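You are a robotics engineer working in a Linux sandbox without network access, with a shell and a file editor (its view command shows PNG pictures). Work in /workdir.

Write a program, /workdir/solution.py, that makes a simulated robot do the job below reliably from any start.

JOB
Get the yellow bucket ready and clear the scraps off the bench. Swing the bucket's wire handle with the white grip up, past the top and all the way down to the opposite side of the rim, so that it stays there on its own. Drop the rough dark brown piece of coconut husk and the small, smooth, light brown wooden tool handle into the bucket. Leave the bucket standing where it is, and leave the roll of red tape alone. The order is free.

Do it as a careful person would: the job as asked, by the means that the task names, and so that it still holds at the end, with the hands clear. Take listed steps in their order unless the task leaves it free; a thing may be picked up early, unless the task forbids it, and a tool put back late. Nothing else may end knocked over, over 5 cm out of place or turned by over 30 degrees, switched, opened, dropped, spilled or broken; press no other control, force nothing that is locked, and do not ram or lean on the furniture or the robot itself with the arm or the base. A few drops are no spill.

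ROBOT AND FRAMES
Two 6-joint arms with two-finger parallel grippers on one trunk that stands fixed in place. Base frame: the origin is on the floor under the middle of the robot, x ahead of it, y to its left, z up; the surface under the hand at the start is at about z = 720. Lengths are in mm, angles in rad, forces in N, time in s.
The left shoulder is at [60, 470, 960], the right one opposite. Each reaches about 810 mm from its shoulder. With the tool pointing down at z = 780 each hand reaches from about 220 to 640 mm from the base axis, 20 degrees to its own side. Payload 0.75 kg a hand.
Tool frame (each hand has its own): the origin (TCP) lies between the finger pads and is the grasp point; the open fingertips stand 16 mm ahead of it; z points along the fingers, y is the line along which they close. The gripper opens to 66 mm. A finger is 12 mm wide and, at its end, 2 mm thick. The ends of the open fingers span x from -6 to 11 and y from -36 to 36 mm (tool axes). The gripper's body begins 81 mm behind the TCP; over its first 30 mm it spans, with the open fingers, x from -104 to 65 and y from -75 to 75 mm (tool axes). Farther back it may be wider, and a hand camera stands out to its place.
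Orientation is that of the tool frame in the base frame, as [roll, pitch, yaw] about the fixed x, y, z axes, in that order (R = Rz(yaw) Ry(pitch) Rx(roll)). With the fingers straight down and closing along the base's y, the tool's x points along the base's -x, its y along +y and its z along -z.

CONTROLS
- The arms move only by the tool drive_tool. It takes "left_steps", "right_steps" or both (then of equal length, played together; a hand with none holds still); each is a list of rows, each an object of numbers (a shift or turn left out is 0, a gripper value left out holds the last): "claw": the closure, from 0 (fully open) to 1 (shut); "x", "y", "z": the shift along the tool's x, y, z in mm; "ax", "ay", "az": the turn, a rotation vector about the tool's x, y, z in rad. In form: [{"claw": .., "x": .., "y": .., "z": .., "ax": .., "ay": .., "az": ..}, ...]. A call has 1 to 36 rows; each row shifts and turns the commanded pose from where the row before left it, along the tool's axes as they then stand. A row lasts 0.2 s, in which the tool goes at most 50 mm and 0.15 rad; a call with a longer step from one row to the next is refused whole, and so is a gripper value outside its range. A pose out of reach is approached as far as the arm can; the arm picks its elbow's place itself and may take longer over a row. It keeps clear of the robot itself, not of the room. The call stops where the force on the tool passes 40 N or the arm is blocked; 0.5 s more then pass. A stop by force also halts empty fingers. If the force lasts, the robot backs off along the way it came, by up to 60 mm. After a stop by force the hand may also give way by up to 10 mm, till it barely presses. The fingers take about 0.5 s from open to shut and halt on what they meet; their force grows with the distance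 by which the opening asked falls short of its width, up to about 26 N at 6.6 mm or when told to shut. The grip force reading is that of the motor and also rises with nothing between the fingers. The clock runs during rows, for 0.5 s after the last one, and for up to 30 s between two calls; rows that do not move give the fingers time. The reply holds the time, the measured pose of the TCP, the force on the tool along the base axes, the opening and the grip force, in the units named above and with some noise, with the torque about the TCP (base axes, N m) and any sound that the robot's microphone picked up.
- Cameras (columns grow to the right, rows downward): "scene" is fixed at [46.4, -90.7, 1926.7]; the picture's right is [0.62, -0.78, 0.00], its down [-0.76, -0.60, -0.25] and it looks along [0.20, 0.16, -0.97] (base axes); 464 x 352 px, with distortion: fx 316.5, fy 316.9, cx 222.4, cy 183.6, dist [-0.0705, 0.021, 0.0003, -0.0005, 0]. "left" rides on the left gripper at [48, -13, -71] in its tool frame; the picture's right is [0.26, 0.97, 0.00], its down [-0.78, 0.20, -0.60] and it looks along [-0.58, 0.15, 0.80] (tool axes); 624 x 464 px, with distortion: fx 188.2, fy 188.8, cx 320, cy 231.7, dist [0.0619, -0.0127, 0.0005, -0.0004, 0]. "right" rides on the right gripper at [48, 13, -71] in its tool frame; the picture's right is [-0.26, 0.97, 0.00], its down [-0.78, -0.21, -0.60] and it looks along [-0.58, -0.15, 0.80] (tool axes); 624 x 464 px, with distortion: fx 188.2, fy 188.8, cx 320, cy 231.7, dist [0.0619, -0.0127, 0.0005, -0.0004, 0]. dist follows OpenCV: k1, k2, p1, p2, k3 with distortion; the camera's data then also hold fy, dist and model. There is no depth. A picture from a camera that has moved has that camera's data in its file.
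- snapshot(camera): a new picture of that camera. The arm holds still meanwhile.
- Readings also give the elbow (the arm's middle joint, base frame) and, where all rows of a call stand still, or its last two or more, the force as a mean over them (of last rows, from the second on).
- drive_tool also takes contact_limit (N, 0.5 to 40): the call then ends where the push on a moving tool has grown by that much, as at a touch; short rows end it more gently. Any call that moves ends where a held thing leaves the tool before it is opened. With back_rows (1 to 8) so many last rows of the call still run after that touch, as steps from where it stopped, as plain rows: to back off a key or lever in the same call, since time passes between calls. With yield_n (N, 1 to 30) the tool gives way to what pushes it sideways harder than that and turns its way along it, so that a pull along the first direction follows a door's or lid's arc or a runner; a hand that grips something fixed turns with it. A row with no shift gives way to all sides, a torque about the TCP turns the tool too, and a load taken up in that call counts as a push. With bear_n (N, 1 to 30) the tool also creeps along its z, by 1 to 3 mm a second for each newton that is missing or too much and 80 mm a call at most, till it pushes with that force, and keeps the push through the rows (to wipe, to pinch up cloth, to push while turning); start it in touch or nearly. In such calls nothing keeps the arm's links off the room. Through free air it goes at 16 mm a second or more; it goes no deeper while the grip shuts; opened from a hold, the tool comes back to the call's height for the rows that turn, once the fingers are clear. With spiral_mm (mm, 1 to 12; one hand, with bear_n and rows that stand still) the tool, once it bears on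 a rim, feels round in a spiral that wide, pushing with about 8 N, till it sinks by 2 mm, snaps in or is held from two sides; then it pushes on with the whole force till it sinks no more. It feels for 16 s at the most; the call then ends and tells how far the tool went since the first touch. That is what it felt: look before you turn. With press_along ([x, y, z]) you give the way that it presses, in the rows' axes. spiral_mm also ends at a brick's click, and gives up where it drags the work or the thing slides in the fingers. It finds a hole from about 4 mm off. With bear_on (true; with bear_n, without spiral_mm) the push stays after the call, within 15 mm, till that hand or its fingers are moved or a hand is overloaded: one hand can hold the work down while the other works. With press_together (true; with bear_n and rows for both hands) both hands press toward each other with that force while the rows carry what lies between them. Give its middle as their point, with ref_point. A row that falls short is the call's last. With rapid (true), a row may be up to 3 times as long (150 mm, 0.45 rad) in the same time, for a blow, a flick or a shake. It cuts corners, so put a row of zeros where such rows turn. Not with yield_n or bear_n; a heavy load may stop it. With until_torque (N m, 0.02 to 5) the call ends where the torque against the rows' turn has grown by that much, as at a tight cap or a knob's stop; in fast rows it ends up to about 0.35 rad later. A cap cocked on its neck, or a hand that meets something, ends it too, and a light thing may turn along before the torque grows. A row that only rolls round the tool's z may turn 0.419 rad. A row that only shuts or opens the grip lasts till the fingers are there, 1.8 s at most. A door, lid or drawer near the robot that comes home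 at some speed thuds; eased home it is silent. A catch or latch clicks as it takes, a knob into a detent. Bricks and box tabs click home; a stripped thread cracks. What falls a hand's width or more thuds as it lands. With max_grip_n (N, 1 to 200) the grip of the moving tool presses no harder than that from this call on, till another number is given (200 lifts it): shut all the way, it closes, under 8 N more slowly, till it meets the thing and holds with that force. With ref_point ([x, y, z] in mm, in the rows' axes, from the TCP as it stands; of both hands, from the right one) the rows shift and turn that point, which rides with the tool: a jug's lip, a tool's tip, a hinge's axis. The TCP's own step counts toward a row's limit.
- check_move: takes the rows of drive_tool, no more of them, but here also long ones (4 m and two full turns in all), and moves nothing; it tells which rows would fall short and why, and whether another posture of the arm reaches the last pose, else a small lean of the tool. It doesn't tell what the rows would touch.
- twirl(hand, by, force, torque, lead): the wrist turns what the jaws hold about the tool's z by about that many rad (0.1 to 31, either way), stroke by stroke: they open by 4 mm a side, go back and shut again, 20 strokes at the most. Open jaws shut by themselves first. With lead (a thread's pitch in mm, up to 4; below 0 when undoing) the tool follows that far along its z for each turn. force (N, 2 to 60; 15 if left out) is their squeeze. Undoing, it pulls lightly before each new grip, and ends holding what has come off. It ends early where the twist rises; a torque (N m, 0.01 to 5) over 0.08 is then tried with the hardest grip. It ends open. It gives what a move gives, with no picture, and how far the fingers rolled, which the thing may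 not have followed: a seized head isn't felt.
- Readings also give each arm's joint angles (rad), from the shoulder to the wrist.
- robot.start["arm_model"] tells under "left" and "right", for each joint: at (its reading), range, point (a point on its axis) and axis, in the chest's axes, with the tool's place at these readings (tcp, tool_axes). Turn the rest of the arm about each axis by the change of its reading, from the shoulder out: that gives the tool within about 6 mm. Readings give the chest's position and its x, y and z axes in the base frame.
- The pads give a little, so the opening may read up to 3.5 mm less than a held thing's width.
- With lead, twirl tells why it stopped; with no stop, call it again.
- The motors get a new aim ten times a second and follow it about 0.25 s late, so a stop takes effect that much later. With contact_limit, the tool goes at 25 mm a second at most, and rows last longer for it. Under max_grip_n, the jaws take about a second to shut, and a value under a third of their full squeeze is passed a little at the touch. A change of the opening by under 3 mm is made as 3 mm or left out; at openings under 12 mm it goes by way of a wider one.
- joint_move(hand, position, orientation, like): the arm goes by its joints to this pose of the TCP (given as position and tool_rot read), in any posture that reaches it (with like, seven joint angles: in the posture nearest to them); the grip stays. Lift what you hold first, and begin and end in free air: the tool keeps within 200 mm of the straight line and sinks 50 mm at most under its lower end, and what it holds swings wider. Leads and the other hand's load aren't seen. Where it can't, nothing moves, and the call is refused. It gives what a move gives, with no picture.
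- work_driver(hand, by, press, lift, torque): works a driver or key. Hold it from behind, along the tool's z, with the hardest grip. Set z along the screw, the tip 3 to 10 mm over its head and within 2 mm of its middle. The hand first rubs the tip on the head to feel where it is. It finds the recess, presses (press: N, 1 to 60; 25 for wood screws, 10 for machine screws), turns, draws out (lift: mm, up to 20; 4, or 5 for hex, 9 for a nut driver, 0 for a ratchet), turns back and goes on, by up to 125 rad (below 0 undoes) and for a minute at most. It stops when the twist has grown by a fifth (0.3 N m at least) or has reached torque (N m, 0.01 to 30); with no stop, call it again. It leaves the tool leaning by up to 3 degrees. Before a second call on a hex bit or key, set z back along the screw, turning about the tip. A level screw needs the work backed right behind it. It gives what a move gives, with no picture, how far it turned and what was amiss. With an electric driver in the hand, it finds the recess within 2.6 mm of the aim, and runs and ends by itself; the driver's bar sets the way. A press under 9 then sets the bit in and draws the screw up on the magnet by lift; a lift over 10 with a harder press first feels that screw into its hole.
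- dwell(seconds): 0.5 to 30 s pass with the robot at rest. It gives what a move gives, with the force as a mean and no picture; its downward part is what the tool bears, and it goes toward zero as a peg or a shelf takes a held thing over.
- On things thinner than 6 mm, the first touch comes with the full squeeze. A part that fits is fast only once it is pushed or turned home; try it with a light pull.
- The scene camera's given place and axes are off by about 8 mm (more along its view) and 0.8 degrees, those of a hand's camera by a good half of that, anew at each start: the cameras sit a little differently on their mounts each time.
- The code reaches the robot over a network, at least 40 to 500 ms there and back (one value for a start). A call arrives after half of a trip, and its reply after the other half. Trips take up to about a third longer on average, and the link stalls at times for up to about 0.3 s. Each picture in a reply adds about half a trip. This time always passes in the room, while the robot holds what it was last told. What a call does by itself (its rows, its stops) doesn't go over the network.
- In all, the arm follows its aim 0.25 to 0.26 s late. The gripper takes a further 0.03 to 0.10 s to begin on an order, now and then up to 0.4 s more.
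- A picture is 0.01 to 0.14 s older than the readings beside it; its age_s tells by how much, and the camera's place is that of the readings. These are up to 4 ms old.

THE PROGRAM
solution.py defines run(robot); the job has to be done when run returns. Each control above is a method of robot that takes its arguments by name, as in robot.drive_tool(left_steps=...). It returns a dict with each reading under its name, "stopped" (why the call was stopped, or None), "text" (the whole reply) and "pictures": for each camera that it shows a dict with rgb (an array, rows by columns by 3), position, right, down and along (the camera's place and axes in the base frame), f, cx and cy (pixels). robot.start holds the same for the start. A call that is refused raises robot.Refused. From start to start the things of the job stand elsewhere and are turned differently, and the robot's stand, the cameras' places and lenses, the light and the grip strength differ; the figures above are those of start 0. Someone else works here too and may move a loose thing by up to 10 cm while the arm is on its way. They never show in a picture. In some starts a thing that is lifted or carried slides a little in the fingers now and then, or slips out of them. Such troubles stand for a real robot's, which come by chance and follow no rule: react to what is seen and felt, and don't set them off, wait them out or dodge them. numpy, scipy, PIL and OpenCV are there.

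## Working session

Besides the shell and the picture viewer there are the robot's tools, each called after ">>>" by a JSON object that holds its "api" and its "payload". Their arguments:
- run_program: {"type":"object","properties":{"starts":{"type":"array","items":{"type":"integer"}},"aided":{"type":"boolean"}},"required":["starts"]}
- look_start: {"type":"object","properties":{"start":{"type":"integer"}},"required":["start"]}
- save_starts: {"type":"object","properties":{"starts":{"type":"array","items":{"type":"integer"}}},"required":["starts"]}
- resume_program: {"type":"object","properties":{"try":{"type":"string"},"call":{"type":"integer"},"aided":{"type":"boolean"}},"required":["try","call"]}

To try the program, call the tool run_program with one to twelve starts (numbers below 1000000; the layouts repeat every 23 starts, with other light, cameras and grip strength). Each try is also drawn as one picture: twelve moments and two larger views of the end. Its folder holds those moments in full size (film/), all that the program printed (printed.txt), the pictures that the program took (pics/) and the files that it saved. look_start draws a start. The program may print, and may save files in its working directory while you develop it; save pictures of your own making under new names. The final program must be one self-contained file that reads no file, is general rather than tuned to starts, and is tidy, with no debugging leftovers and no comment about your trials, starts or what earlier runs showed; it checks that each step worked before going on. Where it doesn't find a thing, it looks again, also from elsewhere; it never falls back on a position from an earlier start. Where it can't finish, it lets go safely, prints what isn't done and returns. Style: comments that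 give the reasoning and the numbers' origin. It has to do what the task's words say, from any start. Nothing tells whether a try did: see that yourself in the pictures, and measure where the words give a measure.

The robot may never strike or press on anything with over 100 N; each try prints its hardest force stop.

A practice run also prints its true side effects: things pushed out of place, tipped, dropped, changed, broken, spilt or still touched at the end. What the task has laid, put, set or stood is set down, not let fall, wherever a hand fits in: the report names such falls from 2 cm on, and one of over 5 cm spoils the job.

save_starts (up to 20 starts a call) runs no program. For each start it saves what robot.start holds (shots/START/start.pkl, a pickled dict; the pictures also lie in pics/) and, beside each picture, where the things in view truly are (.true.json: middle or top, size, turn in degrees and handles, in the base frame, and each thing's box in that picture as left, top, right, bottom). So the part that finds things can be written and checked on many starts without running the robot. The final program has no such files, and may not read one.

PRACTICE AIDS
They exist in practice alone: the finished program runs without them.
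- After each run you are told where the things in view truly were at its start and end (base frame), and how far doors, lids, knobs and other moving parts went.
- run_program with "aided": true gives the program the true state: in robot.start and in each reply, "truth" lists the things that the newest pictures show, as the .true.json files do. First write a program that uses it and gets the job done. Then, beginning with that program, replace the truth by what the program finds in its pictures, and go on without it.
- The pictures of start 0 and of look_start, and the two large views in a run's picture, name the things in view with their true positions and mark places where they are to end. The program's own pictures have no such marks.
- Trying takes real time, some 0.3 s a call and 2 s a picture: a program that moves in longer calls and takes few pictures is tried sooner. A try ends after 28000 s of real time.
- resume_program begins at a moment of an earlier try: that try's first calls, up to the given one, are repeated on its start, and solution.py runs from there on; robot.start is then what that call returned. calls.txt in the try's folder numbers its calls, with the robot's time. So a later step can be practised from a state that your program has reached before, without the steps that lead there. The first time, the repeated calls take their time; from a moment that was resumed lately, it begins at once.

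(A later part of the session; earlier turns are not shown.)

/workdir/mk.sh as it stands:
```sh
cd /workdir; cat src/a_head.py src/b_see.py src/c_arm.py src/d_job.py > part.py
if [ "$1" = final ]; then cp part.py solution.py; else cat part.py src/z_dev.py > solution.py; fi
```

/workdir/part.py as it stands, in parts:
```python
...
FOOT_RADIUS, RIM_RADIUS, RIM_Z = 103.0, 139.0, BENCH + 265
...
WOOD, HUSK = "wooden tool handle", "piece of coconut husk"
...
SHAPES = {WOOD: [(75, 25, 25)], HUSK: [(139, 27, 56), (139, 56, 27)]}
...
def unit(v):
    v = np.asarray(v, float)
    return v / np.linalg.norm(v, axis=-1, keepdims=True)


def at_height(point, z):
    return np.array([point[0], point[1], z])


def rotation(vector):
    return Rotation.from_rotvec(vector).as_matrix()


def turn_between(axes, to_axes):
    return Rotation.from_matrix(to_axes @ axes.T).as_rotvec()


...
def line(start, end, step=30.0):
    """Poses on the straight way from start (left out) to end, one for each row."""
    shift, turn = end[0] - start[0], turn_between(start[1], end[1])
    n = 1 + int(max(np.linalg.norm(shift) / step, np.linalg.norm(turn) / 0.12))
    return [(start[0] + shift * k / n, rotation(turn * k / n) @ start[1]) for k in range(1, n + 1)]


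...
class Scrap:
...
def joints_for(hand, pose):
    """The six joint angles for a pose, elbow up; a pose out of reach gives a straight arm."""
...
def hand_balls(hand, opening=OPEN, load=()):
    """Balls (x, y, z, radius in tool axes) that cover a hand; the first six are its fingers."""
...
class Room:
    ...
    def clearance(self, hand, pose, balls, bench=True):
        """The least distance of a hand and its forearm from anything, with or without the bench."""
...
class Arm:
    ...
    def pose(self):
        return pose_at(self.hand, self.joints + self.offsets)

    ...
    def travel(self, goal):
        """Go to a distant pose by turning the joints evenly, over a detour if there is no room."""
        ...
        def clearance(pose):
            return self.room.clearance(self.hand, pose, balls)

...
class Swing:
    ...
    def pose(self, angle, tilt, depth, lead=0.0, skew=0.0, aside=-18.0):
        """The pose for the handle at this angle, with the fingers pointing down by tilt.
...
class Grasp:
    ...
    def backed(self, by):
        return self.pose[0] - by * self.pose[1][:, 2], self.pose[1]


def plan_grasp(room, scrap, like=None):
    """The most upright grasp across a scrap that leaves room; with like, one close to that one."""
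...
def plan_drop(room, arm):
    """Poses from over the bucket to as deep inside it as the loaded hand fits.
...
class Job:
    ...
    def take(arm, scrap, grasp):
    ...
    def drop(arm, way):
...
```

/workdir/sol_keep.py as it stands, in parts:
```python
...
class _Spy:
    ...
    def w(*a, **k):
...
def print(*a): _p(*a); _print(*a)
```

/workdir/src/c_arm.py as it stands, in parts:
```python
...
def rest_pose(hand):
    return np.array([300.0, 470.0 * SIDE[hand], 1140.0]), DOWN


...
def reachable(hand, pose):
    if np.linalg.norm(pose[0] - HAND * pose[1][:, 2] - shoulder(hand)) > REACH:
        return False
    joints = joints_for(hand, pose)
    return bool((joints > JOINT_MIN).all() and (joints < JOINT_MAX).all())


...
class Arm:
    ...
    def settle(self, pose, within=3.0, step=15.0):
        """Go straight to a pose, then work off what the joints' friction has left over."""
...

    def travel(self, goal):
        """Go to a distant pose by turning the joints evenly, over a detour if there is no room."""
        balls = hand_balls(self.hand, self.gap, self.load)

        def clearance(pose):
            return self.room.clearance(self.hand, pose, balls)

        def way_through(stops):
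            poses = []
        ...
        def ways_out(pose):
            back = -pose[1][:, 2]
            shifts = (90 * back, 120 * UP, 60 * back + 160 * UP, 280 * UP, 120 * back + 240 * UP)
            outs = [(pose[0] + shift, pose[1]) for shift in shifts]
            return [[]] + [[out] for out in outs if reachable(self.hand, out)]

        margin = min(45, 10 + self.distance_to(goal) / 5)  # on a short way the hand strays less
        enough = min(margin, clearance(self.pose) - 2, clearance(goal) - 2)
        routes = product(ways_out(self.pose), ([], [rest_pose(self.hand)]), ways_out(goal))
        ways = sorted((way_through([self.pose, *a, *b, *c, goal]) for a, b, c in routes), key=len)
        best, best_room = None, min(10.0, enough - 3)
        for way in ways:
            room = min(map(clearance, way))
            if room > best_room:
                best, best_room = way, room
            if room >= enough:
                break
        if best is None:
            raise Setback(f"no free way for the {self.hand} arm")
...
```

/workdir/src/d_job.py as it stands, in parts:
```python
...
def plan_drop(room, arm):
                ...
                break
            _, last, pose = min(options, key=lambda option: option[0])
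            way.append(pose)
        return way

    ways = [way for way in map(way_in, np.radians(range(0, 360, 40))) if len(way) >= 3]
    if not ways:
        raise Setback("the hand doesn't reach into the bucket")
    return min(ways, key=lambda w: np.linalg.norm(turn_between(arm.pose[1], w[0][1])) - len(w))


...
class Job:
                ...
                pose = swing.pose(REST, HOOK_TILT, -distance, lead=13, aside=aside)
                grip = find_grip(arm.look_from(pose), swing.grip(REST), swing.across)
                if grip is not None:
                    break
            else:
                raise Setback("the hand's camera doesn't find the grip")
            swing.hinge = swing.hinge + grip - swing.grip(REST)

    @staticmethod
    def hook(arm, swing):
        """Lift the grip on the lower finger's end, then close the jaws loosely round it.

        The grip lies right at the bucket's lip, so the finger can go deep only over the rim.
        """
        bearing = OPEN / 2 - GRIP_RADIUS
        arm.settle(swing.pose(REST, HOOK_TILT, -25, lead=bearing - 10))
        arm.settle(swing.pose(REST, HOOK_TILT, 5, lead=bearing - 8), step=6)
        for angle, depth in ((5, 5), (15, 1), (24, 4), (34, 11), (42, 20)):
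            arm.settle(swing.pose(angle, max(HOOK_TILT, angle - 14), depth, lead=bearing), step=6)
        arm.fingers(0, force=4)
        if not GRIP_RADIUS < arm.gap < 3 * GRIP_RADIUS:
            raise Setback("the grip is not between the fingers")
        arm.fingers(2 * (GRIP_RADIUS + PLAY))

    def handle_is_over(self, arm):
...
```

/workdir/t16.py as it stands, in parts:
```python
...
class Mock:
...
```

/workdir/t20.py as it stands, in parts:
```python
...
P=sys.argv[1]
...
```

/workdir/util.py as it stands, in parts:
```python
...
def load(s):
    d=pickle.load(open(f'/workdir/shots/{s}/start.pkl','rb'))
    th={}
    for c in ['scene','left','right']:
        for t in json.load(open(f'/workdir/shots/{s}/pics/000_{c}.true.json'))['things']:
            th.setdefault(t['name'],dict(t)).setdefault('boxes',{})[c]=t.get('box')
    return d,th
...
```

>>> {"api": "run_program", "payload": {"starts": [3000,3001,3002,3003,3004,3005,3006,3007], "aided": true}}

```text
start 3000: the program ran to its end; ended at 828 s after 487 calls; force stops 0; side effects: file handle on the floor; picture: runs/021_start3000/film.png
truly, at the start (base frame, mm): bucket handle middle [260.0, 12.0, 958.0], turned to 93.0 degrees (shut 93.0, open -93.0); piece of coconut husk middle [282.0, -220.0, 748.0], turned -150.0 degrees; bucket middle [393.0, 12.0, 852.0], turned -90.0 degrees; loose wooden handle middle [343.0, 195.0, 732.0], turned -90.0 degrees
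truly, at the end (base frame, mm): bucket handle middle [524.0, 14.0, 958.0], turned to -93.0 degrees (shut 93.0, open -93.0); piece of coconut husk middle [401.0, -6.0, 737.0], turned -139.0 degrees; bucket middle [391.0, 13.0, 852.0], turned -90.0 degrees; insulating tape middle [272.0, -388.0, 729.0], turned -90.0 degrees
truly, parts that move: bucket handle turns from 93 (shut) to -93 (open) degrees: 93 at the start, -93 to 93 on the way, -93 at the end; tape drawer slides from 0 (shut) to 260 (open) mm: 0 at the start, 0 to 0 on the way, 0 at the end; tool drawer slides from 0 (shut) to 260 (open) mm: 0 at the start, 0 to 0 on the way, 0 at the end
let fall at [ 309.  454. 1127.]
Setback in dropping the wooden tool handle into the bucket: it slipped out
Setback in dropping the wooden tool handle into the bucket: it is not in sight
Setback in dropping the wooden tool handle into the bucket: it is not in sight
Setback in dropping the wooden tool handle into the bucket: it is not in sight
Setback in dropping the wooden tool handle into the bucket: it is not in sight
Setback in dropping the wooden tool handle into the bucket: it is not in sight
Setback in dropping the wooden tool handle into the bucket: it is not in sight
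Setback in dropping the wooden tool handle into the bucket: it is not in sight
let fall at [ 311. -234.  974.]
Setback in dropping the piece of coconut husk into the bucket: it slipped out
Not done: dropping the wooden tool handle into the bucket

start 3001: the program ran to its end; ended at 798 s after 487 calls; force stops 0; side effects: file handle on the floor; picture: runs/021_start3001/film.png
truly, at the start (base frame, mm): bucket handle middle [260.0, 12.0, 958.0], turned to 93.0 degrees (shut 93.0, open -93.0); piece of coconut husk middle [358.0, -301.0, 748.0], turned -97.0 degrees; bucket middle [392.0, 13.0, 852.0], turned -90.0 degrees; loose wooden handle middle [342.0, 195.0, 732.0], turned -90.0 degrees; insulating tape middle [272.0, -387.0, 729.0], turned -90.0 degrees
truly, at the end (base frame, mm): bucket handle middle [524.0, 14.0, 958.0], turned to -93.0 degrees (shut 93.0, open -93.0); piece of coconut husk middle [391.0, -15.0, 737.0], turned -176.0 degrees; bucket middle [391.0, 13.0, 852.0], turned -90.0 degrees; insulating tape middle [272.0, -387.0, 729.0], turned -90.0 degrees
truly, parts that move: bucket handle turns from 93 (shut) to -93 (open) degrees: 93 at the start, -93 to 93 on the way, -93 at the end
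let fall at [ 295.  468. 1144.]
Setback in dropping the wooden tool handle into the bucket: it slipped out
Setback in dropping the wooden tool handle into the bucket: it is not in sight
Setback in dropping the wooden tool handle into the bucket: it is not in sight
Setback in dropping the wooden tool handle into the bucket: it is not in sight
Setback in dropping the wooden tool handle into the bucket: it is not in sight
Setback in dropping the wooden tool handle into the bucket: it is not in sight
Setback in dropping the wooden tool handle into the bucket: it is not in sight
Setback in dropping the wooden tool handle into the bucket: it is not in sight
let fall at [ 367. -279. 1002.]
Setback in dropping the piece of coconut husk into the bucket: it slipped out
Not done: dropping the wooden tool handle into the bucket

start 3002: the program ran to its end; ended at 692 s after 487 calls; force stops 0; side effects: file handle on the floor; picture: runs/021_start3002/film.png
truly, at the start (base frame, mm): bucket handle middle [260.0, -38.0, 958.0], turned to 93.0 degrees (shut 93.0, open -93.0); piece of coconut husk middle [293.0, -282.0, 748.0], turned 21.0 degrees; bucket middle [392.0, -37.0, 852.0], turned -90.0 degrees; loose wooden handle middle [342.0, 145.0, 732.0], turned -90.0 degrees; insulating tape middle [272.0, -437.0, 729.0], turned -90.0 degrees
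truly, at the end (base frame, mm): bucket handle middle [523.0, -39.0, 958.0], turned to -93.0 degrees (shut 93.0, open -93.0); piece of coconut husk middle [400.0, -35.0, 752.0], turned 40.0 degrees; bucket middle [390.0, -38.0, 852.0], turned -91.0 degrees; insulating tape middle [272.0, -437.0, 729.0], turned -90.0 degrees
truly, parts that move: bucket handle turns from 93 (shut) to -93 (open) degrees: 93 at the start, -93 to 93 on the way, -93 at the end; tool drawer slides from 0 (shut) to 260 (open) mm: 0 at the start, 0 to 0 on the way, 0 at the end
let fall at [ 298.  467. 1144.]
Setback in dropping the wooden tool handle into the bucket: it slipped out
Setback in dropping the wooden tool handle into the bucket: it is not in sight
Setback in dropping the wooden tool handle into the bucket: it is not in sight
Setback in dropping the wooden tool handle into the bucket: it is not in sight
Setback in dropping the wooden tool handle into the bucket: it is not in sight
Setback in dropping the wooden tool handle into the bucket: it is not in sight
Setback in dropping the wooden tool handle into the bucket: it is not in sight
Setback in dropping the wooden tool handle into the bucket: it is not in sight
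let fall at [ 334. -264. 1105.]
Setback in dropping the piece of coconut husk into the bucket: it slipped out
Not done: dropping the wooden tool handle into the bucket

start 3003: the program ran to its end; ended at 778 s after 490 calls; force stops 0; side effects: file handle on the floor; picture: runs/021_start3003/film.png
truly, at the start (base frame, mm): bucket handle middle [310.0, -38.0, 958.0], turned to 93.0 degrees (shut 93.0, open -93.0); piece of coconut husk middle [430.0, -255.0, 748.0], turned 2.0 degrees; bucket middle [442.0, -38.0, 852.0], turned -90.0 degrees; loose wooden handle middle [393.0, 145.0, 732.0], turned -90.0 degrees
truly, at the end (base frame, mm): bucket handle middle [574.0, -38.0, 958.0], turned to -93.0 degrees (shut 93.0, open -93.0); piece of coconut husk middle [446.0, -31.0, 737.0], turned 70.0 degrees; bucket middle [441.0, -38.0, 852.0], turned -90.0 degrees; loose wooden handle middle [626.0, 497.0, 12.0], turned 27.0 degrees; insulating tape middle [316.0, -428.0, 729.0], turned -90.0 degrees
truly, parts that move: bucket handle turns from 93 (shut) to -93 (open) degrees: 93 at the start, -93 to 93 on the way, -93 at the end; tape drawer slides from 0 (shut) to 260 (open) mm: 0 at the start, 0 to 0 on the way, 0 at the end; tool drawer slides from 0 (shut) to 260 (open) mm: 0 at the start, 0 to 0 on the way, 0 at the end
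let fall at [ 377.  374. 1053.]
Setback in dropping the wooden tool handle into the bucket: it slipped out
Setback in dropping the wooden tool handle into the bucket: it is not in sight
Setback in dropping the wooden tool handle into the bucket: it is not in sight
Setback in dropping the wooden tool handle into the bucket: it is not in sight
Setback in dropping the wooden tool handle into the bucket: it is not in sight
Setback in dropping the wooden tool handle into the bucket: it is not in sight
Setback in dropping the wooden tool handle into the bucket: it is not in sight
Setback in dropping the wooden tool handle into the bucket: it is not in sight
let fall at [ 378. -431. 1097.]
Setback in dropping the piece of coconut husk into the bucket: it slipped out
Not done: dropping the wooden tool handle into the bucket

start 3004: the program ran to its end; ended at 884 s after 576 calls; force stops 1, the hardest at 40 N; side effects: file handle on the floor; picture: runs/021_start3004/film.png
truly, at the start (base frame, mm): bucket handle middle [310.0, 62.0, 958.0], turned to 93.0 degrees (shut 93.0, open -93.0); piece of coconut husk middle [461.0, -138.0, 748.0], turned 1.0 degrees; bucket middle [442.0, 63.0, 852.0], turned -90.0 degrees; loose wooden handle middle [392.0, 245.0, 732.0], turned -90.0 degrees; insulating tape middle [322.0, -337.0, 729.0], turned -90.0 degrees
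truly, at the end (base frame, mm): bucket handle middle [571.0, 84.0, 958.0], turned to -93.0 degrees (shut 93.0, open -93.0); piece of coconut husk middle [436.0, -38.0, 733.0], turned -3.0 degrees; bucket middle [438.0, 95.0, 852.0], turned -94.0 degrees; loose wooden handle middle [705.0, 813.0, 12.0], turned -126.0 degrees; insulating tape middle [322.0, -337.0, 729.0], turned -90.0 degrees
truly, parts that move: bucket handle turns from 93 (shut) to -93 (open) degrees: 93 at the start, -93 to 93 on the way, -93 at the end; tape drawer slides from 0 (shut) to 260 (open) mm: 0 at the start, 0 to 0 on the way, 0 at the end; tool drawer slides from 0 (shut) to 260 (open) mm: 0 at the start, 0 to 0 on the way, 0 at the end
let fall at [ 379.  381. 1011.]
Setback in dropping the wooden tool handle into the bucket: it slipped out
Setback in dropping the wooden tool handle into the bucket: it is not in sight
Setback in dropping the wooden tool handle into the bucket: it is not in sight
Setback in dropping the wooden tool handle into the bucket: it is not in sight
Setback in dropping the wooden tool handle into the bucket: it is not in sight
Setback in dropping the wooden tool handle into the bucket: it is not in sight
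Setback in dropping the wooden tool handle into the bucket: it is not in sight
Setback in dropping the wooden tool handle into the bucket: it is not in sight
let fall at [ 457. -155. 1088.]
Setback in dropping the piece of coconut husk into the bucket: it slipped out
Setback in dropping the piece of coconut husk into the bucket: stopped in row 1 (right hand): the force on the tool passed its limit at 40 N (the readings are from after the stop); the commanded pose is now the measured one
Setback in dropping the piece of coconut husk into the bucket: the fingers missed it
Setback in dropping the piece of coconut husk into the bucket: the fingers missed it
Setback in dropping the piece of coconut husk into the bucket: the fingers missed it
Setback in dropping the piece of coconut husk into the bucket: no hand has room to take it
Setback in dropping the piece of coconut husk into the bucket: no hand has room to take it
Setback in dropping the piece of coconut husk into the bucket: no hand has room to take it
Not done: dropping the wooden tool handle into the bucket; dropping the piece of coconut husk into the bucket

start 3005: the program ran to its end; ended at 487 s after 426 calls; force stops 0; side effects: none; picture: runs/021_start3005/film.png
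truly, at the start (base frame, mm): bucket handle middle [260.0, -38.0, 958.0], turned to 93.0 degrees (shut 93.0, open -93.0); piece of coconut husk middle [252.0, -281.0, 748.0], turned -86.0 degrees; bucket middle [392.0, -37.0, 852.0], turned -90.0 degrees; loose wooden handle middle [342.0, 145.0, 732.0], turned -90.0 degrees
truly, at the end (base frame, mm): bucket handle middle [522.0, -39.0, 958.0], turned to -93.0 degrees (shut 93.0, open -93.0); piece of coconut husk middle [278.0, -404.0, 733.0], turned -50.0 degrees; bucket middle [389.0, -38.0, 852.0], turned -91.0 degrees; loose wooden handle middle [433.0, -75.0, 736.0], turned -34.0 degrees; insulating tape middle [238.0, -469.0, 729.0], turned -94.0 degrees
truly, parts that move: bucket handle turns from 93 (shut) to -93 (open) degrees: 93 at the start, -93 to 93 on the way, -93 at the end; tape drawer slides from 0 (shut) to 260 (open) mm: 0 at the start, 0 to 0 on the way, 0 at the end; tool drawer slides from 0 (shut) to 260 (open) mm: 0 at the start, 0 to 0 on the way, 0 at the end
let fall at [353. 212. 874.]
Setback in dropping the wooden tool handle into the bucket: it slipped out
let fall at [ 337. -361.  987.]
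Setback in dropping the piece of coconut husk into the bucket: it slipped out
Setback in dropping the piece of coconut husk into the bucket: the fingers missed it
Setback in dropping the piece of coconut husk into the bucket: the fingers missed it
Setback in dropping the piece of coconut husk into the bucket: the fingers missed it
Setback in dropping the piece of coconut husk into the bucket: the fingers missed it
Setback in dropping the piece of coconut husk into the bucket: the fingers missed it
Setback in dropping the piece of coconut husk into the bucket: the fingers missed it
Setback in dropping the piece of coconut husk into the bucket: the fingers missed it
Not done: dropping the piece of coconut husk into the bucket

start 3006: the program ran to its end; ended at 318 s after 261 calls; force stops 0; side effects: none; picture: runs/021_start3006/film.png
truly, at the start (base frame, mm): bucket handle middle [260.0, 12.0, 958.0], turned to 93.0 degrees (shut 93.0, open -93.0); piece of coconut husk middle [427.0, -271.0, 748.0], turned 9.0 degrees; bucket middle [392.0, 13.0, 852.0], turned -90.0 degrees; loose wooden handle middle [342.0, 195.0, 732.0], turned -90.0 degrees; insulating tape middle [272.0, -387.0, 729.0], turned -90.0 degrees
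truly, at the end (base frame, mm): bucket handle middle [523.0, 15.0, 958.0], turned to -93.0 degrees (shut 93.0, open -93.0); piece of coconut husk middle [368.0, 46.0, 737.0], turned 18.0 degrees; bucket middle [390.0, 13.0, 852.0], turned -89.0 degrees; loose wooden handle middle [421.0, -18.0, 736.0], turned 142.0 degrees; insulating tape middle [272.0, -387.0, 729.0], turned -90.0 degrees
truly, parts that move: bucket handle turns from 93 (shut) to -93 (open) degrees: 93 at the start, -93 to 93 on the way, -93 at the end; tape drawer slides from 0 (shut) to 260 (open) mm: 0 at the start, 0 to 0 on the way, 0 at the end; tool drawer slides from 0 (shut) to 260 (open) mm: 0 at the start, 0 to 0 on the way, 0 at the end
let fall at [326. 358. 945.]
Setback in dropping the wooden tool handle into the bucket: it slipped out
let fall at [ 435. -248.  996.]
Setback in dropping the piece of coconut husk into the bucket: it slipped out
All done.

start 3007: the program ran to its end; ended at 335 s after 270 calls; force stops 0; side effects: none; picture: runs/021_start3007/film.png
truly, at the start (base frame, mm): bucket handle middle [260.0, -38.0, 958.0], turned to 93.0 degrees (shut 93.0, open -93.0); piece of coconut husk middle [384.0, -309.0, 748.0], turned -153.0 degrees; bucket middle [392.0, -38.0, 852.0], turned -90.0 degrees; loose wooden handle middle [343.0, 145.0, 732.0], turned -90.0 degrees
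truly, at the end (base frame, mm): bucket handle middle [523.0, -40.0, 958.0], turned to -93.0 degrees (shut 93.0, open -93.0); piece of coconut husk middle [391.0, -21.0, 747.0], turned -131.0 degrees; bucket middle [390.0, -38.0, 852.0], turned -91.0 degrees; loose wooden handle middle [378.0, -65.0, 736.0], turned -26.0 degrees; insulating tape middle [272.0, -438.0, 729.0], turned -90.0 degrees
truly, parts that move: bucket handle turns from 93 (shut) to -93 (open) degrees: 93 at the start, -93 to 93 on the way, -93 at the end; tape drawer slides from 0 (shut) to 260 (open) mm: 0 at the start, 0 to 0 on the way, 0 at the end; tool drawer slides from 0 (shut) to 260 (open) mm: 0 at the start, 0 to 0 on the way, 0 at the end
let fall at [326. 262. 997.]
Setback in dropping the wooden tool handle into the bucket: it slipped out
let fall at [ 401. -303. 1004.]
Setback in dropping the piece of coconut husk into the bucket: it slipped out
All done.
```

```bash
cd /workdir && grep -B7 -A3 "slipped" runs/016_start1005/dev.txt | cut -c1-150; echo; awk '/let fall/{n++} n>=2' runs/021_start3005/dev.txt | grep -E "find_scraps|plan_grasp|Setback|feel|fingers<take" | head -22 | cut -c1-170; echo;  awk '/let fall/{n++} n>=2' runs/021_start3004/dev.txt | grep -E "find_scraps|plan_grasp|Setback|feel|fingers<take" | head -24 | cut -c1-170; ls runs/021_start3005/pics | grep png | tail -n +24 | head -12 | tr '\n' ' '
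```

```text
Setback in dropping the piece of coconut husk into the bucket: it slipped out
 > find_scraps [(([ 312.9, -387.6, 733.5]), 127, 56, (1.6), False)] 0.1s
 > plan_grasp ('right', ([ 323.6, -383.8, 752.4]), ([-4. , -3. , -8.7]), ([ 6.9, 5.3, -5. ]), 66.0) 0.2s
 > find_scraps [(([ 307.5, -386. , 733.5]), 127, 56, (1.9), False), (([ 313.4, -377.5, 748. ]), 129, 27, (2.1), False)] 0.1s
 > plan_grasp ('right', ([ 319.6, -384. , 752.4]), ([-4. , -3. , -8.7]), ([ 6.9, 5.2, -5. ]), 66.0) 0.1s
 > find_scraps [(([ 309.5, -387.8, 733.5]), 128, 56, (1.8), False), (([ 314.6, -377.8, 748. ]), 131, 27, (1.9), False)] 0.1s
 > plan_grasp ('right', ([ 320.1, -383.6, 752.4]), ([-3.9, -3.1, -8.7]), ([ 6.8, 5.4, -5. ]), 66.0) 0.1s
  #224 t279 r fingers<take n1 [ 326.1 -379.6  762. ] err [-0.  -0.1 -0.2] 0.0 F [5.0, 2.8, 6.0] gap 66.1  
  #225 t280 r feel_forward<take n1 [ 324.9 -380.   760.1] err [-1.2 -0.4 -1.9] 0.1 F [5.5, 3.1, 5.9] gap 66.1  
  #226 t280 r feel_forward<take n1 [ 323.7 -380.6  758. ] err [-1.2 -0.7 -2.1] 0.0 F [4.8, 2.2, 6.1] gap 66.1  
  #227 t281 r feel_forward<take n1 [ 322.3 -381.1  756.3] err [-1.4 -0.5 -1.7] 0.2 F [4.5, 2.3, 6.0] gap 66.1  
  #228 t282 r feel_forward<take n1 [ 321.3 -381.5  754.6] err [-1.  -0.4 -1.7] 0.0 F [4.7, 3.3, 5.8] gap 66.1  
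  #229 t283 r feel_forward<take n1 [ 321.3 -381.4  752.6] err [-0.   0.  -1.9] 0.1 F [5.5, 3.0, 5.0] gap 66.1  
  #230 t284 r feel_forward<take n1 [ 321.4 -381.4  752. ] err [ 0.2  0.  -0.6] 0.1 F [12.1, 6.3, 10.9] gap 65.4  
  #231 t285 r feel_forward<take n1 [ 320.4 -382.2  752.6] err [-1.1 -0.7 -1.9] 0.2 F [13.1, 7.3, -6.9] gap 66.1  
  #232 t286 r fingers<take n1 [ 318.2 -383.6  754.2] err [-2.2 -1.5  1.5] 0.6 F [9.8, 4.7, -3.7] gap 0.0  
Setback in dropping the piece of coconut husk into the bucket: the fingers missed it
 > find_scraps [(([ 292.9, -403.6, 733.5]), 126, 56, (1.5), False)] 0.1s
 > plan_grasp ('right', ([ 303.8, -400. , 752.4]), ([-4. , -2.9, -8.7]), ([ 7. , 5.1, -5. ]), 66.0) 0.2s
 > find_scraps [(([ 287.4, -402.9, 733.5]), 125, 56, (1.9), False), (([ 293.3, -394.6, 748. ]), 126, 27, (2.2), False)] 0.1s
 > plan_grasp ('right', ([ 299.4, -401.1, 752.4]), ([-4.1, -2.9, -8.7]), ([ 7.1, 5. , -5. ]), 66.0) 0.1s
 > find_scraps [(([ 294.6, -393.1, 748. ]), 128, 27, (1.8), False), (([ 289. , -403.5, 733.5]), 125, 56, (1.9), False)] 0.1s

Setback in dropping the piece of coconut husk into the bucket: it slipped out
 > find_scraps [(([ 442.8, -101.7, 733.5]), -170, 56, (1.2), True)] 0.1s
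 > plan_grasp ('right', ([ 448.1, -111.8, 752.4]), ([-0.9, 4.9, -8.7]), ([-1.5, 8.5, 5. ]), 66.0) 0.2s
 > find_scraps [(([ 442.4, -100.9, 733.5]), -170, 56, (1.3), True), (([ 440.6, -108.7, 748. ]), -171, 27, (2.4), True)] 0.1s
 > plan_grasp ('right', ([ 447.8, -110.9, 752.4]), ([-0.9, 4.9, -8.7]), ([-1.5, 8.5, 5. ]), 66.0) 0.1s
 > find_scraps [(([ 443.4, -100.5, 733.5]), -170, 56, (1.7), False), (([ 440.1, -107.8, 748. ]), -171, 27, (2.6), False)] 0.1s
 > plan_grasp ('right', ([ 448.3, -110.6, 752.4]), ([-0.9, 4.9, -8.7]), ([-1.5, 8.5, 5. ]), 66.0) 0.1s
  #465 t741 r fingers<take n1 [ 451.  -116.2  760.7] err [0. 0. 0.] 0.0 F [-13.1, -9.6, 6.9] gap 65.8  
  #466 t742 r feel_forward<take n1 [ 451.4 -115.4  758.7] err [ 0.4  0.8 -2. ] 0.1 F [-14.2, -9.6, 5.6] gap 65.8  
  #467 t742 r feel_forward<take n1 [ 451.4 -114.1  756.7] err [-0.   1.2 -2. ] 0.1 F [-14.9, -9.8, 6.3] gap 65.8  
  #468 t743 r feel_forward<take n1 [ 451.  -112.8  755.2] err [-0.4  1.3 -1.5] 0.1 F [-12.3, -8.7, 7.0] gap 65.8  
  #469 t744 r feel_forward<take n1 [ 451.  -112.1  753.8] err [ 0.   0.7 -1.4] 0.1 F [-13.9, -9.6, 7.0] gap 65.8  
  #470 t745 r feel_forward<take n1 [ 451.  -111.8  752.6] err [-0.   0.3 -1.2] 0.1 F [-13.7, -10.5, 8.4] gap 65.8  
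  #471 t746 r feel_forward<take n1 [ 451.6 -111.4  752.7] err [0.6 0.4 0.1] 0.3 F [-17.6, -14.2, 11.0] gap 65.8  
  #472 t747 r feel_forward<take n1 [ 451.5 -111.5  752.8] err [-0.1 -0.1 -2.4] 0.2 F [-8.1, -5.6, -0.9] gap 65.8  
  #473 t748 r fingers<take n1 [ 451.3 -110.2  755.2] err [-0.2  1.3  2.5] 0.3 F [0.4, 0.2, 0.0] gap 6.0 stopped in row 1 (right hand): the force on the tool passed its li
Setback in dropping the piece of coconut husk into the bucket: stopped in row 1 (right hand): the force on the tool passed its limit at 40 N (the readings are from after 
 > find_scraps [(([437.3, -81.9, 733.5]), -178, 56, (1.7), False)] 0.1s
 > plan_grasp ('right', ([ 441.4, -100.2, 755.5]), ([-0.2, 6.4, -7.7]), ([-0.2, 7.7, 6.4]), 66.0) 0.2s
 > find_scraps [(([437.4, -81.3, 733.5]), -177, 56, (1.8), False), (([434.4, -91.4, 748. ]), -178, 27, (2.1), False)] 0.1s
 > plan_grasp ('right', ([441.9, -99.5, 755.5]), ([-0.4, 6.4, -7.7]), ([-0.4, 7.6, 6.4]), 66.0) 0.1s
 > find_scraps [(([439. , -80.4, 733.5]), -177, 56, (1.9), False), (([434.4, -90.6, 748. ]), -179, 27, (1.9), False)] 0.1s
 > plan_grasp ('right', ([442.7, -98.7, 755.5]), ([-0.4, 6.4, -7.7]), ([-0.4, 7.6, 6.4]), 66.0) 0.2s
  #494 t776 r fingers<take n1 [ 444.5 -104.6  766.3] err [-0.   0.2  0. ] 0.1 F [-11.2, -8.3, 6.3] gap 65.8  
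067_right.png 069_right.png 071_right.png 074_right.png 076_right.png 078_right.png 080_right.png 083_right.png 085_right.png 087_right.png 089_right.png 091_right.png 
```

```bash
cd /workdir && grep -h Setback runs/01[3-7]*/dev.txt | cut -c1-120 | sort | uniq -c; grep -l slipped runs/0[01]*/dev.txt runs/0[01]*/printed.txt;  grep -B8 -A8 "Setback" runs/016_start1005/dev.txt | cut -c1-150 | head -24; cat t16.py
```

```text
      1 Setback in dropping the piece of coconut husk into the bucket: it is not where it was seen
      1 Setback in dropping the piece of coconut husk into the bucket: stopped in row 7 (right hand): the force on the tool chan
      1 Setback in dropping the piece of coconut husk into the bucket: the views of it don't agree
      3 Setback in dropping the wooden tool handle into the bucket: it is not where it was seen
      1 Setback in dropping the wooden tool handle into the bucket: stopped in row 1 (left hand): the force on the tool passed i
      1 Setback in dropping the wooden tool handle into the bucket: stopped in row 8 (left hand): the held thing left the tool; 
  #83 t140 l take<clear n8 [290.  281.4 747.2] err [ 1.2 -0.8  0.1] 0.5 F [-7.7, 4.7, 8.2] gap 66.0  
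  #84 t141 l fingers<take n1 [290.5 281.2 746.3] err [ 0.5 -0.2 -0.9] 0.1 F [-8.0, 1.5, 4.9] gap 36.9  
  #85 t142 l feel_forward<take n1 [290.8 280.8 745.1] err [ 0.3 -0.4 -1.2] 0.2 F [-7.1, 3.2, 7.6] gap 36.9  
  #86 t143 l feel_forward<take n1 [290.4 279.4 743.6] err [-0.3 -1.4 -1.5] 0.1 F [-6.6, 5.2, 7.5] gap 36.9  
  #87 t144 l feel_forward<take n1 [291.1 278.  741.4] err [ 0.7 -1.3 -2.2] 0.1 F [-6.6, 4.3, 8.8] gap 36.9  
  #88 t145 l feel_forward<take n1 [291.2 277.7 743.5] err [ 0.  -0.4 -0.4] 0.3 F [6.8, -2.0, -10.5] gap 36.9  
  #89 t147 l fingers<take n1 [291.5 277.5 743.7] err [ 0.3 -0.2  0.2] 0.2 F [8.7, -2.2, -4.2] gap 23.2  
  #90 t149 l take<clear n8 [285.8 320.5 832.6] err [ -0.9  -5.2 -12.2] 0.5 F [0.8, -2.0, 0.8] gap 0.0 stopped in row 8 (left hand): the held thing lef
Setback in dropping the wooden tool handle into the bucket: stopped in row 8 (left hand): the held thing left the tool; the commanded pose is now the 
  #91 t151 l fingers<release n1 [285.7 320.5 832.6] err [-0.1  0.  -0. ] 0.4 F [-3.3, 0.2, 1.1] gap 66.0  
  #92 t156 l travel<park n21 [ 295.4  471.2 1142. ] err [-4.6  1.2  2. ] 0.8 F [1.2, -1.8, -7.1] gap 66.0  
  #93 snap scene 
 > find_bucket [394. 13.2 985. ] 0.0s
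 > find_tape [ 274.7 -385.2 740. ] 0.0s
 > find_scraps [(([286.1, 361.1, 732.5]), 93, 25, (0.8), True)] 0.0s
 > plan_grasp ('left', ([286.3, 357.6, 738. ]), ([ 0., 0., -10.]), ([10. , 0.5, 0. ]), 66.0) 0.1s
  #94 t160 l travel<look_from n14 [287.7 358.7 863.1] err [1.3 1.  5.1] 1.0 F [0.5, -0.2, 6.0] gap 66.0  
import sys,part,collections
from part import *
np.set_printoptions(precision=0,suppress=True,linewidth=200)
class Mock:
    class Refused(Exception): pass
    def __init__(s): s.p={h:rest_pose(h) for h in SIDE}; s.g={h:66. for h in SIDE}; s.start=s.rd(); s.track=[]
    def rd(s):
        d={'stopped':None}
        for h in SIDE: d.update({h+'_position':s.p[h][0],h+'_tool_rot':Rotation.from_matrix(s.p[h][1]).as_euler('xyz'),h+'_finger_gap':s.g[h],h+'_ft_force':[0,0,0]})
        return d
    def drive_tool(s,**k):
        for h in SIDE:
            for r in k.get(h+'_steps',[]):
                p,R=s.p[h]; d=np.array([r.get(x,0) for x in 'xyz']); t=np.array([r.get('a'+x,0) for x in 'xyz'])
                assert np.linalg.norm(d)<=50 and np.linalg.norm(t)<=.15
                s.p[h]=(p+R@d,R@rotation(t)); s.track.append((h,s.p[h]))
                if 'claw' in r: s.g[h]=max(24,66*(1-r['claw']))
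        return s.rd()
rng=np.random.default_rng(int(sys.argv[1])); res=collections.Counter()
for n in range(int(sys.argv[2])):
    b=np.array([rng.choice([392,442]),rng.choice([-38,13,63]),RIM_Z]); size=[(75,25,25),(139,27,56),(139,56,27)][n%3]
    tape=at_height(b+[-120,-400,0],740)
    while 1:
        c=np.array([rng.uniform(200,540),rng.uniform(-520,420),BENCH+size[2]/2]); a=rng.uniform(0,6.3); al=np.array([np.cos(a),np.sin(a),0])
        pts=c+np.linspace(-1,1,7)[:,None]*al*(size[0]-size[1])/2
        db=np.linalg.norm((pts-b)[:,:2],axis=1).min()-size[1]/2-108; dt=np.linalg.norm((pts-tape)[:,:2],axis=1).min()-size[1]/2-31
        if db>0 and dt>0: break
    r=Mock(); job=Job(r); job.room.bucket=b; job.room.tape=tape; s=Scrap(c,al,size,1,True); st='plan'
    try:
        g=plan_grasp(job.room,s); arm=job.arms[g.hand]; st='go'; arm.travel(g.backed(120)); arm.travel(g.backed(55)); st='take'; job.take(arm,s,g); st='drop'; job.drop(arm,plan_drop(job.room,arm)); st='look'; arm.travel(pose_above(arm.hand,b)); arm.park(); res[size,'ok']+=1
    except Setback as e:
        res[size,st]+=1; rad=unit(at_height(c-b,0)); print(size[1:],st,str(e)[:20],'b',b[:2],'c',c[:2],'angle to radial',round(np.degrees(np.arccos(abs(rad@al)))),'db',round(db),'dt',round(dt))
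print(res)
```

```bash
cd /workdir && cat > t22.py <<'E'
import sys
exec(open('t16.py').read().split('rng=')[0])
from util import load
rng=np.random.default_rng(0); out={WOOD:[],HUSK:[]}
for n in range(23):
    th=load(n)[1]; b=at_height(th['bucket']['centre'],RIM_Z); tape=at_height(b+[-120,-400,0],740)
    for kind,name in ((WOOD,'loose wooden handle'),(HUSK,'piece of coconut husk')):
        t=th[name]; a=np.radians(t['yaw']); c=np.array(t['centre'],float)+at_height(rng.normal(0,5,2),0)
        s=Scrap(c,np.array([np.cos(a),np.sin(a),0]),SHAPES[kind][0],1,True)
        r=Mock(); job=Job(r); job.room.bucket=b; job.room.tape=tape
        g=plan_grasp(job.room,s); arm=job.arms[g.hand]; arm.travel(g.backed(120)); arm.travel(g.backed(55)); job.take(arm,s,g); r.track=[]
        way=plan_drop(job.room,arm); A=arm.pose[1]; balls=hand_balls(arm.hand,arm.gap,arm.load); arm.travel(way[0]); P=np.array([p[0] for _,p in r.track]); rad=np.linalg.norm((P-b)[:,:2],axis=1)
        out[kind].append(f"{rad[0]:.0f}>{rad.max():.0f} z{P[:,2].max():.0f} n{(rad>130).sum()} t{np.degrees(np.linalg.norm(turn_between(A,way[0][1]))):.0f} c{min(job.room.clearance(arm.hand,p,balls) for _,p in r.track):.0f} w{len(way)}")
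for k in out: print(k,' | '.join(out[k]))
E
python t22.py
```

```text
wooden tool handle 245>529 z1149 n35 t95 c56 w5 | 245>469 z1149 n34 t134 c57 w6 | 237>469 z1149 n34 t134 c49 w6 | 244>469 z1149 n34 t134 c55 w6 | 241>434 z1149 n44 t68 c52 w6 | 245>278 z1088 n17 t95 c48 w5 | 244>470 z1149 n34 t134 c55 w6 | 246>519 z1149 n36 t134 c58 w6 | 246>469 z1149 n34 t134 c57 w6 | 243>469 z1149 n34 t134 c54 w6 | 244>278 z1088 n21 t134 c45 w6 | 241>469 z1149 n34 t134 c53 w6 | 250>519 z1149 n36 t134 c62 w6 | 249>529 z1149 n35 t95 c60 w5 | 245>434 z1149 n44 t68 c56 w6 | 240>519 z1149 n36 t134 c51 w6 | 242>469 z1149 n34 t134 c53 w6 | 234>519 z1149 n36 t134 c46 w6 | 241>519 z1149 n36 t134 c53 w6 | 249>518 z1149 n37 t134 c60 w6 | 239>434 z1149 n44 t68 c50 w6 | 249>519 z1149 n37 t134 c60 w6 | 245>280 z1088 n21 t134 c47 w6
piece of coconut husk 327>333 z1166 n14 t84 c46 w6 | 260>494 z1149 n28 t102 c55 w6 | 352>354 z1165 n17 t123 c49 w6 | 370>370 z1166 n16 t111 c50 w6 | 289>291 z1176 n11 t39 c61 w4 | 375>375 z1165 n12 t59 c53 w6 | 259>493 z1149 n40 t139 c49 w6 | 375>376 z1165 n13 t43 c68 w6 | 336>338 z1165 n11 t47 c60 w6 | 265>494 z1149 n29 t19 c68 w6 | 269>494 z1149 n28 t28 c58 w6 | 301>305 z1165 n19 t138 c48 w6 | 255>262 z1165 n9 t34 c40 w6 | 256>459 z1145 n27 t44 c53 w6 | 251>277 z1124 n13 t25 c51 w4 | 269>444 z1149 n28 t36 c47 w5 | 277>278 z1166 n11 t41 c55 w6 | 260>263 z1166 n9 t31 c48 w6 | 272>273 z1181 n10 t28 c64 w6 | 309>309 z1181 n11 t28 c65 w6 | 262>555 z1145 n34 t56 c64 w4 | 264>445 z1145 n27 t51 c48 w6 | 289>298 z1119 n21 t136 c50 w6
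```

```bash
cd /workdir && cat > ed.py <<'E'
def sub(f,*pairs):
    s=open(f).read()
    for a,b in pairs:
        assert s.count(a)==1,a
        s=s.replace(a,b)
    open(f,'w').write(s)
E
python - <<'E'
from ed import sub
sub('src/d_job.py',
('''        arm.travel(way[0])
        arm.settle(way[0], within=8)
''','''        # Straight up, then in: what slips out on a wide detour could roll off the bench.
        beside = at_height(arm.pose[0], way[0][0][2]), arm.pose[1]
        arm.travel(way[0], vias=[beside, *line(beside, (beside[0], way[0][1]))[3::4]])
        arm.settle(way[0], within=8)
'''))
sub('src/c_arm.py',
('''    def travel(self, goal):''','''    def travel(self, goal, vias=()):'''),
('''        routes = product(ways_out(self.pose), ([], [rest_pose(self.hand)]), ways_out(goal))
        ways = sorted((way_through([self.pose, *a, *b, *c, goal]) for a, b, c in routes), key=len)
''','''        parts = product(ways_out(self.pose), ([], [rest_pose(self.hand)]), ways_out(goal))
        routes = [[via] for via in vias if reachable(self.hand, via)] + [sum(p, []) for p in parts]
        ways = sorted((way_through([self.pose, *route, goal]) for route in routes), key=len)
'''))
E
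sh mk.sh; time python t22.py
```

```text
wooden tool handle 245>529 z1149 n35 t95 c56 w5 | 245>469 z1149 n34 t134 c57 w6 | 237>469 z1149 n34 t134 c49 w6 | 244>469 z1149 n34 t134 c55 w6 | 241>434 z1149 n44 t68 c52 w6 | 245>278 z1088 n17 t95 c48 w5 | 244>470 z1149 n34 t134 c55 w6 | 246>519 z1149 n36 t134 c58 w6 | 246>469 z1149 n34 t134 c57 w6 | 243>469 z1149 n34 t134 c54 w6 | 244>278 z1088 n21 t134 c45 w6 | 241>469 z1149 n34 t134 c53 w6 | 250>519 z1149 n36 t134 c62 w6 | 249>529 z1149 n35 t95 c60 w5 | 245>434 z1149 n44 t68 c56 w6 | 240>519 z1149 n36 t134 c51 w6 | 242>469 z1149 n34 t134 c53 w6 | 234>519 z1149 n36 t134 c46 w6 | 241>519 z1149 n36 t134 c53 w6 | 249>518 z1149 n37 t134 c60 w6 | 239>434 z1149 n44 t68 c50 w6 | 249>519 z1149 n37 t134 c60 w6 | 245>280 z1088 n21 t134 c47 w6
piece of coconut husk 327>333 z1166 n14 t84 c46 w6 | 260>494 z1149 n28 t102 c55 w6 | 352>354 z1165 n17 t123 c49 w6 | 370>370 z1166 n16 t111 c50 w6 | 289>291 z1176 n11 t39 c61 w4 | 375>375 z1165 n12 t59 c53 w6 | 259>493 z1149 n40 t139 c49 w6 | 375>376 z1165 n13 t43 c68 w6 | 336>338 z1165 n11 t47 c60 w6 | 265>494 z1149 n29 t19 c68 w6 | 269>494 z1149 n28 t28 c58 w6 | 301>305 z1165 n19 t138 c48 w6 | 255>262 z1165 n9 t34 c40 w6 | 256>459 z1145 n27 t44 c53 w6 | 251>277 z1124 n13 t25 c51 w4 | 269>444 z1149 n28 t36 c47 w5 | 277>278 z1166 n11 t41 c55 w6 | 260>263 z1166 n9 t31 c48 w6 | 272>273 z1181 n10 t28 c64 w6 | 309>309 z1181 n11 t28 c65 w6 | 262>555 z1145 n34 t56 c64 w4 | 264>445 z1145 n27 t51 c48 w6 | 289>298 z1119 n21 t136 c50 w6
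real	0m33.616s
user	0m33.725s
sys	0m0.084s
```

```bash
cd /workdir && grep -n "arm.travel(way" t22.py | cut -c1-60; python - <<'E'
s=open('/workdir/t22.py').read()
s=s.replace("arm.travel(way[0]);","job.drop(arm,way[:1]);")
open('/workdir/t22.py','w').write(s)
E
python t22.py
```

```text
12:        way=plan_drop(job.room,arm); A=arm.pose[1]; balls
wooden tool handle 245>529 z1149 n35 t95 c56 w5 | 245>469 z1149 n34 t134 c57 w6 | 237>469 z1149 n34 t134 c49 w6 | 244>469 z1149 n34 t134 c55 w6 | 241>434 z1149 n44 t68 c52 w6 | 246>252 z1101 n18 t95 c42 w5 | 244>470 z1149 n34 t134 c55 w6 | 246>519 z1149 n36 t134 c58 w6 | 242>247 z1101 n28 t134 c44 w6 | 243>469 z1149 n34 t134 c54 w6 | 247>253 z1101 n24 t134 c44 w6 | 241>469 z1149 n34 t134 c53 w6 | 244>250 z1104 n28 t134 c47 w6 | 249>529 z1149 n35 t95 c60 w5 | 245>434 z1149 n44 t68 c56 w6 | 240>519 z1149 n36 t134 c51 w6 | 242>469 z1149 n34 t134 c53 w6 | 234>519 z1149 n36 t134 c46 w6 | 241>519 z1149 n36 t134 c53 w6 | 243>250 z1103 n24 t134 c41 w6 | 239>434 z1149 n44 t68 c50 w6 | 243>250 z1104 n24 t134 c41 w6 | 248>254 z1101 n24 t134 c46 w6
piece of coconut husk 323>335 z1097 n16 t84 c50 w6 | 244>249 z1102 n19 t102 c39 w6 | 351>354 z1099 n17 t123 c56 w6 | 373>376 z1098 n18 t111 c50 w6 | 288>293 z1102 n12 t39 c58 w4 | 375>375 z1165 n12 t59 c53 w6 | 259>493 z1149 n40 t139 c49 w6 | 375>376 z1165 n13 t43 c68 w6 | 336>338 z1165 n11 t47 c60 w6 | 265>494 z1149 n29 t19 c68 w6 | 269>494 z1149 n28 t28 c58 w6 | 302>307 z1099 n18 t138 c60 w6 | 252>264 z1097 n11 t34 c37 w6 | 256>459 z1145 n27 t44 c53 w6 | 249>253 z1098 n11 t25 c49 w4 | 269>444 z1149 n28 t36 c47 w5 | 275>279 z1101 n12 t41 c48 w6 | 258>264 z1099 n11 t31 c47 w6 | 272>273 z1181 n10 t28 c64 w6 | 308>310 z1100 n13 t28 c44 w6 | 262>555 z1145 n34 t56 c64 w4 | 264>445 z1145 n27 t51 c48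 w6 | 292>296 z1099 n18 t136 c52 w6
```

```bash
cd /workdir && python - <<'E'
from ed import sub
sub('src/d_job.py',
('''    @staticmethod
    def drop(arm, way):
        # Straight up, then in: what slips out on a wide detour could roll off the bench.
        beside = at_height(arm.pose[0], way[0][0][2]), arm.pose[1]
        arm.travel(way[0], vias=[beside, *line(beside, (beside[0], way[0][1]))[3::4]])
''','''    @staticmethod
    def drop(arm, way):
        # Up beside the bucket, then in: what slips out on a wide detour could roll off the bench.
        (position, axes), (over, over_axes) = arm.pose, way[0]
        beside = at_height(position, over[2])
        turn = turn_between(axes, over_axes)
        arm.travel(way[0], vias=[(beside + out * unit(beside - over), rotation(part * turn) @ axes)
                                 for out, part in product((0, 30, 60), (0, 0.3, 0.6, 1))])
'''))
E
sh mk.sh; time python t22.py
```

```text
wooden tool handle 238>273 z1100 n15 t95 c41 w5 | 241>276 z1100 n20 t134 c44 w6 | 235>300 z1102 n21 t134 c45 w6 | 240>276 z1101 n20 t134 c43 w6 | 241>434 z1149 n44 t68 c52 w6 | 245>283 z1100 n14 t95 c48 w5 | 239>274 z1099 n20 t134 c43 w6 | 241>277 z1104 n20 t134 c44 w6 | 241>277 z1100 n20 t134 c45 w6 | 239>274 z1100 n20 t134 c42 w6 | 247>284 z1097 n18 t134 c47 w6 | 237>303 z1097 n18 t134 c48 w6 | 244>280 z1102 n20 t134 c48 w6 | 242>277 z1100 n15 t95 c45 w5 | 245>434 z1149 n44 t68 c56 w6 | 236>301 z1107 n21 t134 c46 w6 | 237>272 z1099 n20 t134 c41 w6 | 234>519 z1149 n36 t134 c46 w6 | 237>302 z1105 n21 t134 c48 w6 | 244>279 z1104 n20 t134 c47 w6 | 239>434 z1149 n44 t68 c50 w6 | 243>279 z1105 n20 t134 c47 w6 | 248>285 z1097 n18 t134 c48 w6
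piece of coconut husk 323>335 z1096 n16 t84 c50 w6 | 248>311 z1098 n14 t102 c43 w6 | 349>353 z1099 n16 t123 c55 w6 | 378>407 z1098 n17 t111 c48 w6 | 289>293 z1102 n13 t39 c53 w4 | 375>375 z1165 n12 t59 c53 w6 | 259>493 z1149 n40 t139 c49 w6 | 375>376 z1165 n13 t43 c68 w6 | 336>338 z1165 n11 t47 c60 w6 | 258>322 z1111 n13 t19 c48 w6 | 255>293 z1097 n12 t28 c42 w6 | 302>307 z1098 n17 t138 c60 w6 | 252>264 z1097 n11 t34 c37 w6 | 256>459 z1145 n27 t44 c53 w6 | 249>253 z1098 n11 t25 c49 w4 | 266>330 z1098 n14 t36 c43 w5 | 275>279 z1101 n12 t41 c48 w6 | 258>264 z1099 n11 t31 c47 w6 | 272>273 z1181 n10 t28 c64 w6 | 308>310 z1100 n13 t28 c44 w6 | 240>273 z1102 n13 t56 c32 w4 | 264>445 z1145 n27 t51 c48 w6 | 291>296 z1099 n17 t136 c51 w6
real	0m41.646s
user	0m41.708s
sys	0m0.104s
```

```bash
cd /workdir && python - <<'E'
from ed import sub
sub('src/d_job.py',
('''    return min(ways, key=lambda w: np.linalg.norm(turn_between(arm.pose[1], w[0][1])) - len(w))
''','''    # One step deeper is worth half a radian more of turning the joints.
    return min(ways, key=lambda w: abs(joints_for(arm.hand, w[0]) - arm.joints).max() - len(w) / 2)
'''),("product((0, 30, 60), (0, 0.3, 0.6, 1))","product((0, 30, 60, 90), (0, 0.3, 0.6, 1))"))
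E
sh mk.sh; time python t22.py
```

```text
wooden tool handle 238>273 z1100 n15 t95 c41 w5 | 241>276 z1100 n20 t134 c44 w6 | 236>330 z1099 n19 t134 c50 w6 | 240>276 z1101 n20 t134 c43 w6 | 240>302 z1098 n15 t95 c52 w6 | 245>283 z1100 n14 t95 c48 w5 | 239>274 z1099 n20 t134 c43 w6 | 241>277 z1104 n20 t134 c44 w6 | 241>277 z1100 n20 t134 c45 w6 | 239>274 z1100 n20 t134 c42 w6 | 247>284 z1097 n18 t134 c47 w6 | 237>303 z1097 n18 t134 c48 w6 | 244>280 z1102 n20 t134 c48 w6 | 242>277 z1100 n15 t95 c45 w5 | 241>276 z1098 n14 t95 c46 w6 | 236>301 z1107 n21 t134 c46 w6 | 237>272 z1099 n20 t134 c41 w6 | 232>325 z1100 n23 t134 c47 w6 | 237>302 z1105 n21 t134 c48 w6 | 244>279 z1104 n20 t134 c47 w6 | 238>300 z1098 n15 t95 c50 w6 | 243>279 z1105 n20 t134 c47 w6 | 248>285 z1097 n18 t134 c48 w6
piece of coconut husk 323>335 z1096 n16 t84 c50 w6 | 248>311 z1098 n14 t102 c43 w6 | 351>354 z1099 n15 t85 c66 w5 | 378>407 z1098 n17 t111 c48 w6 | 289>293 z1102 n13 t39 c53 w4 | 375>375 z1165 n12 t59 c53 w6 | 256>314 z1099 n14 t102 c46 w4 | 375>376 z1165 n13 t43 c68 w6 | 336>338 z1165 n11 t47 c60 w6 | 258>322 z1111 n13 t19 c48 w6 | 255>293 z1097 n12 t28 c42 w6 | 299>307 z1098 n14 t100 c61 w5 | 252>264 z1097 n11 t34 c37 w6 | 256>459 z1145 n27 t60 c44 w6 | 249>253 z1098 n11 t25 c49 w4 | 266>330 z1098 n14 t36 c43 w5 | 275>279 z1101 n12 t41 c48 w6 | 258>264 z1099 n11 t31 c47 w6 | 272>273 z1181 n10 t50 c61 w6 | 308>310 z1100 n13 t28 c44 w6 | 240>273 z1102 n13 t56 c32 w4 | 264>445 z1145 n27 t51 c48 w6 | 288>296 z1099 n13 t98 c51 w5
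real	0m31.560s
user	0m31.689s
sys	0m0.044s
```

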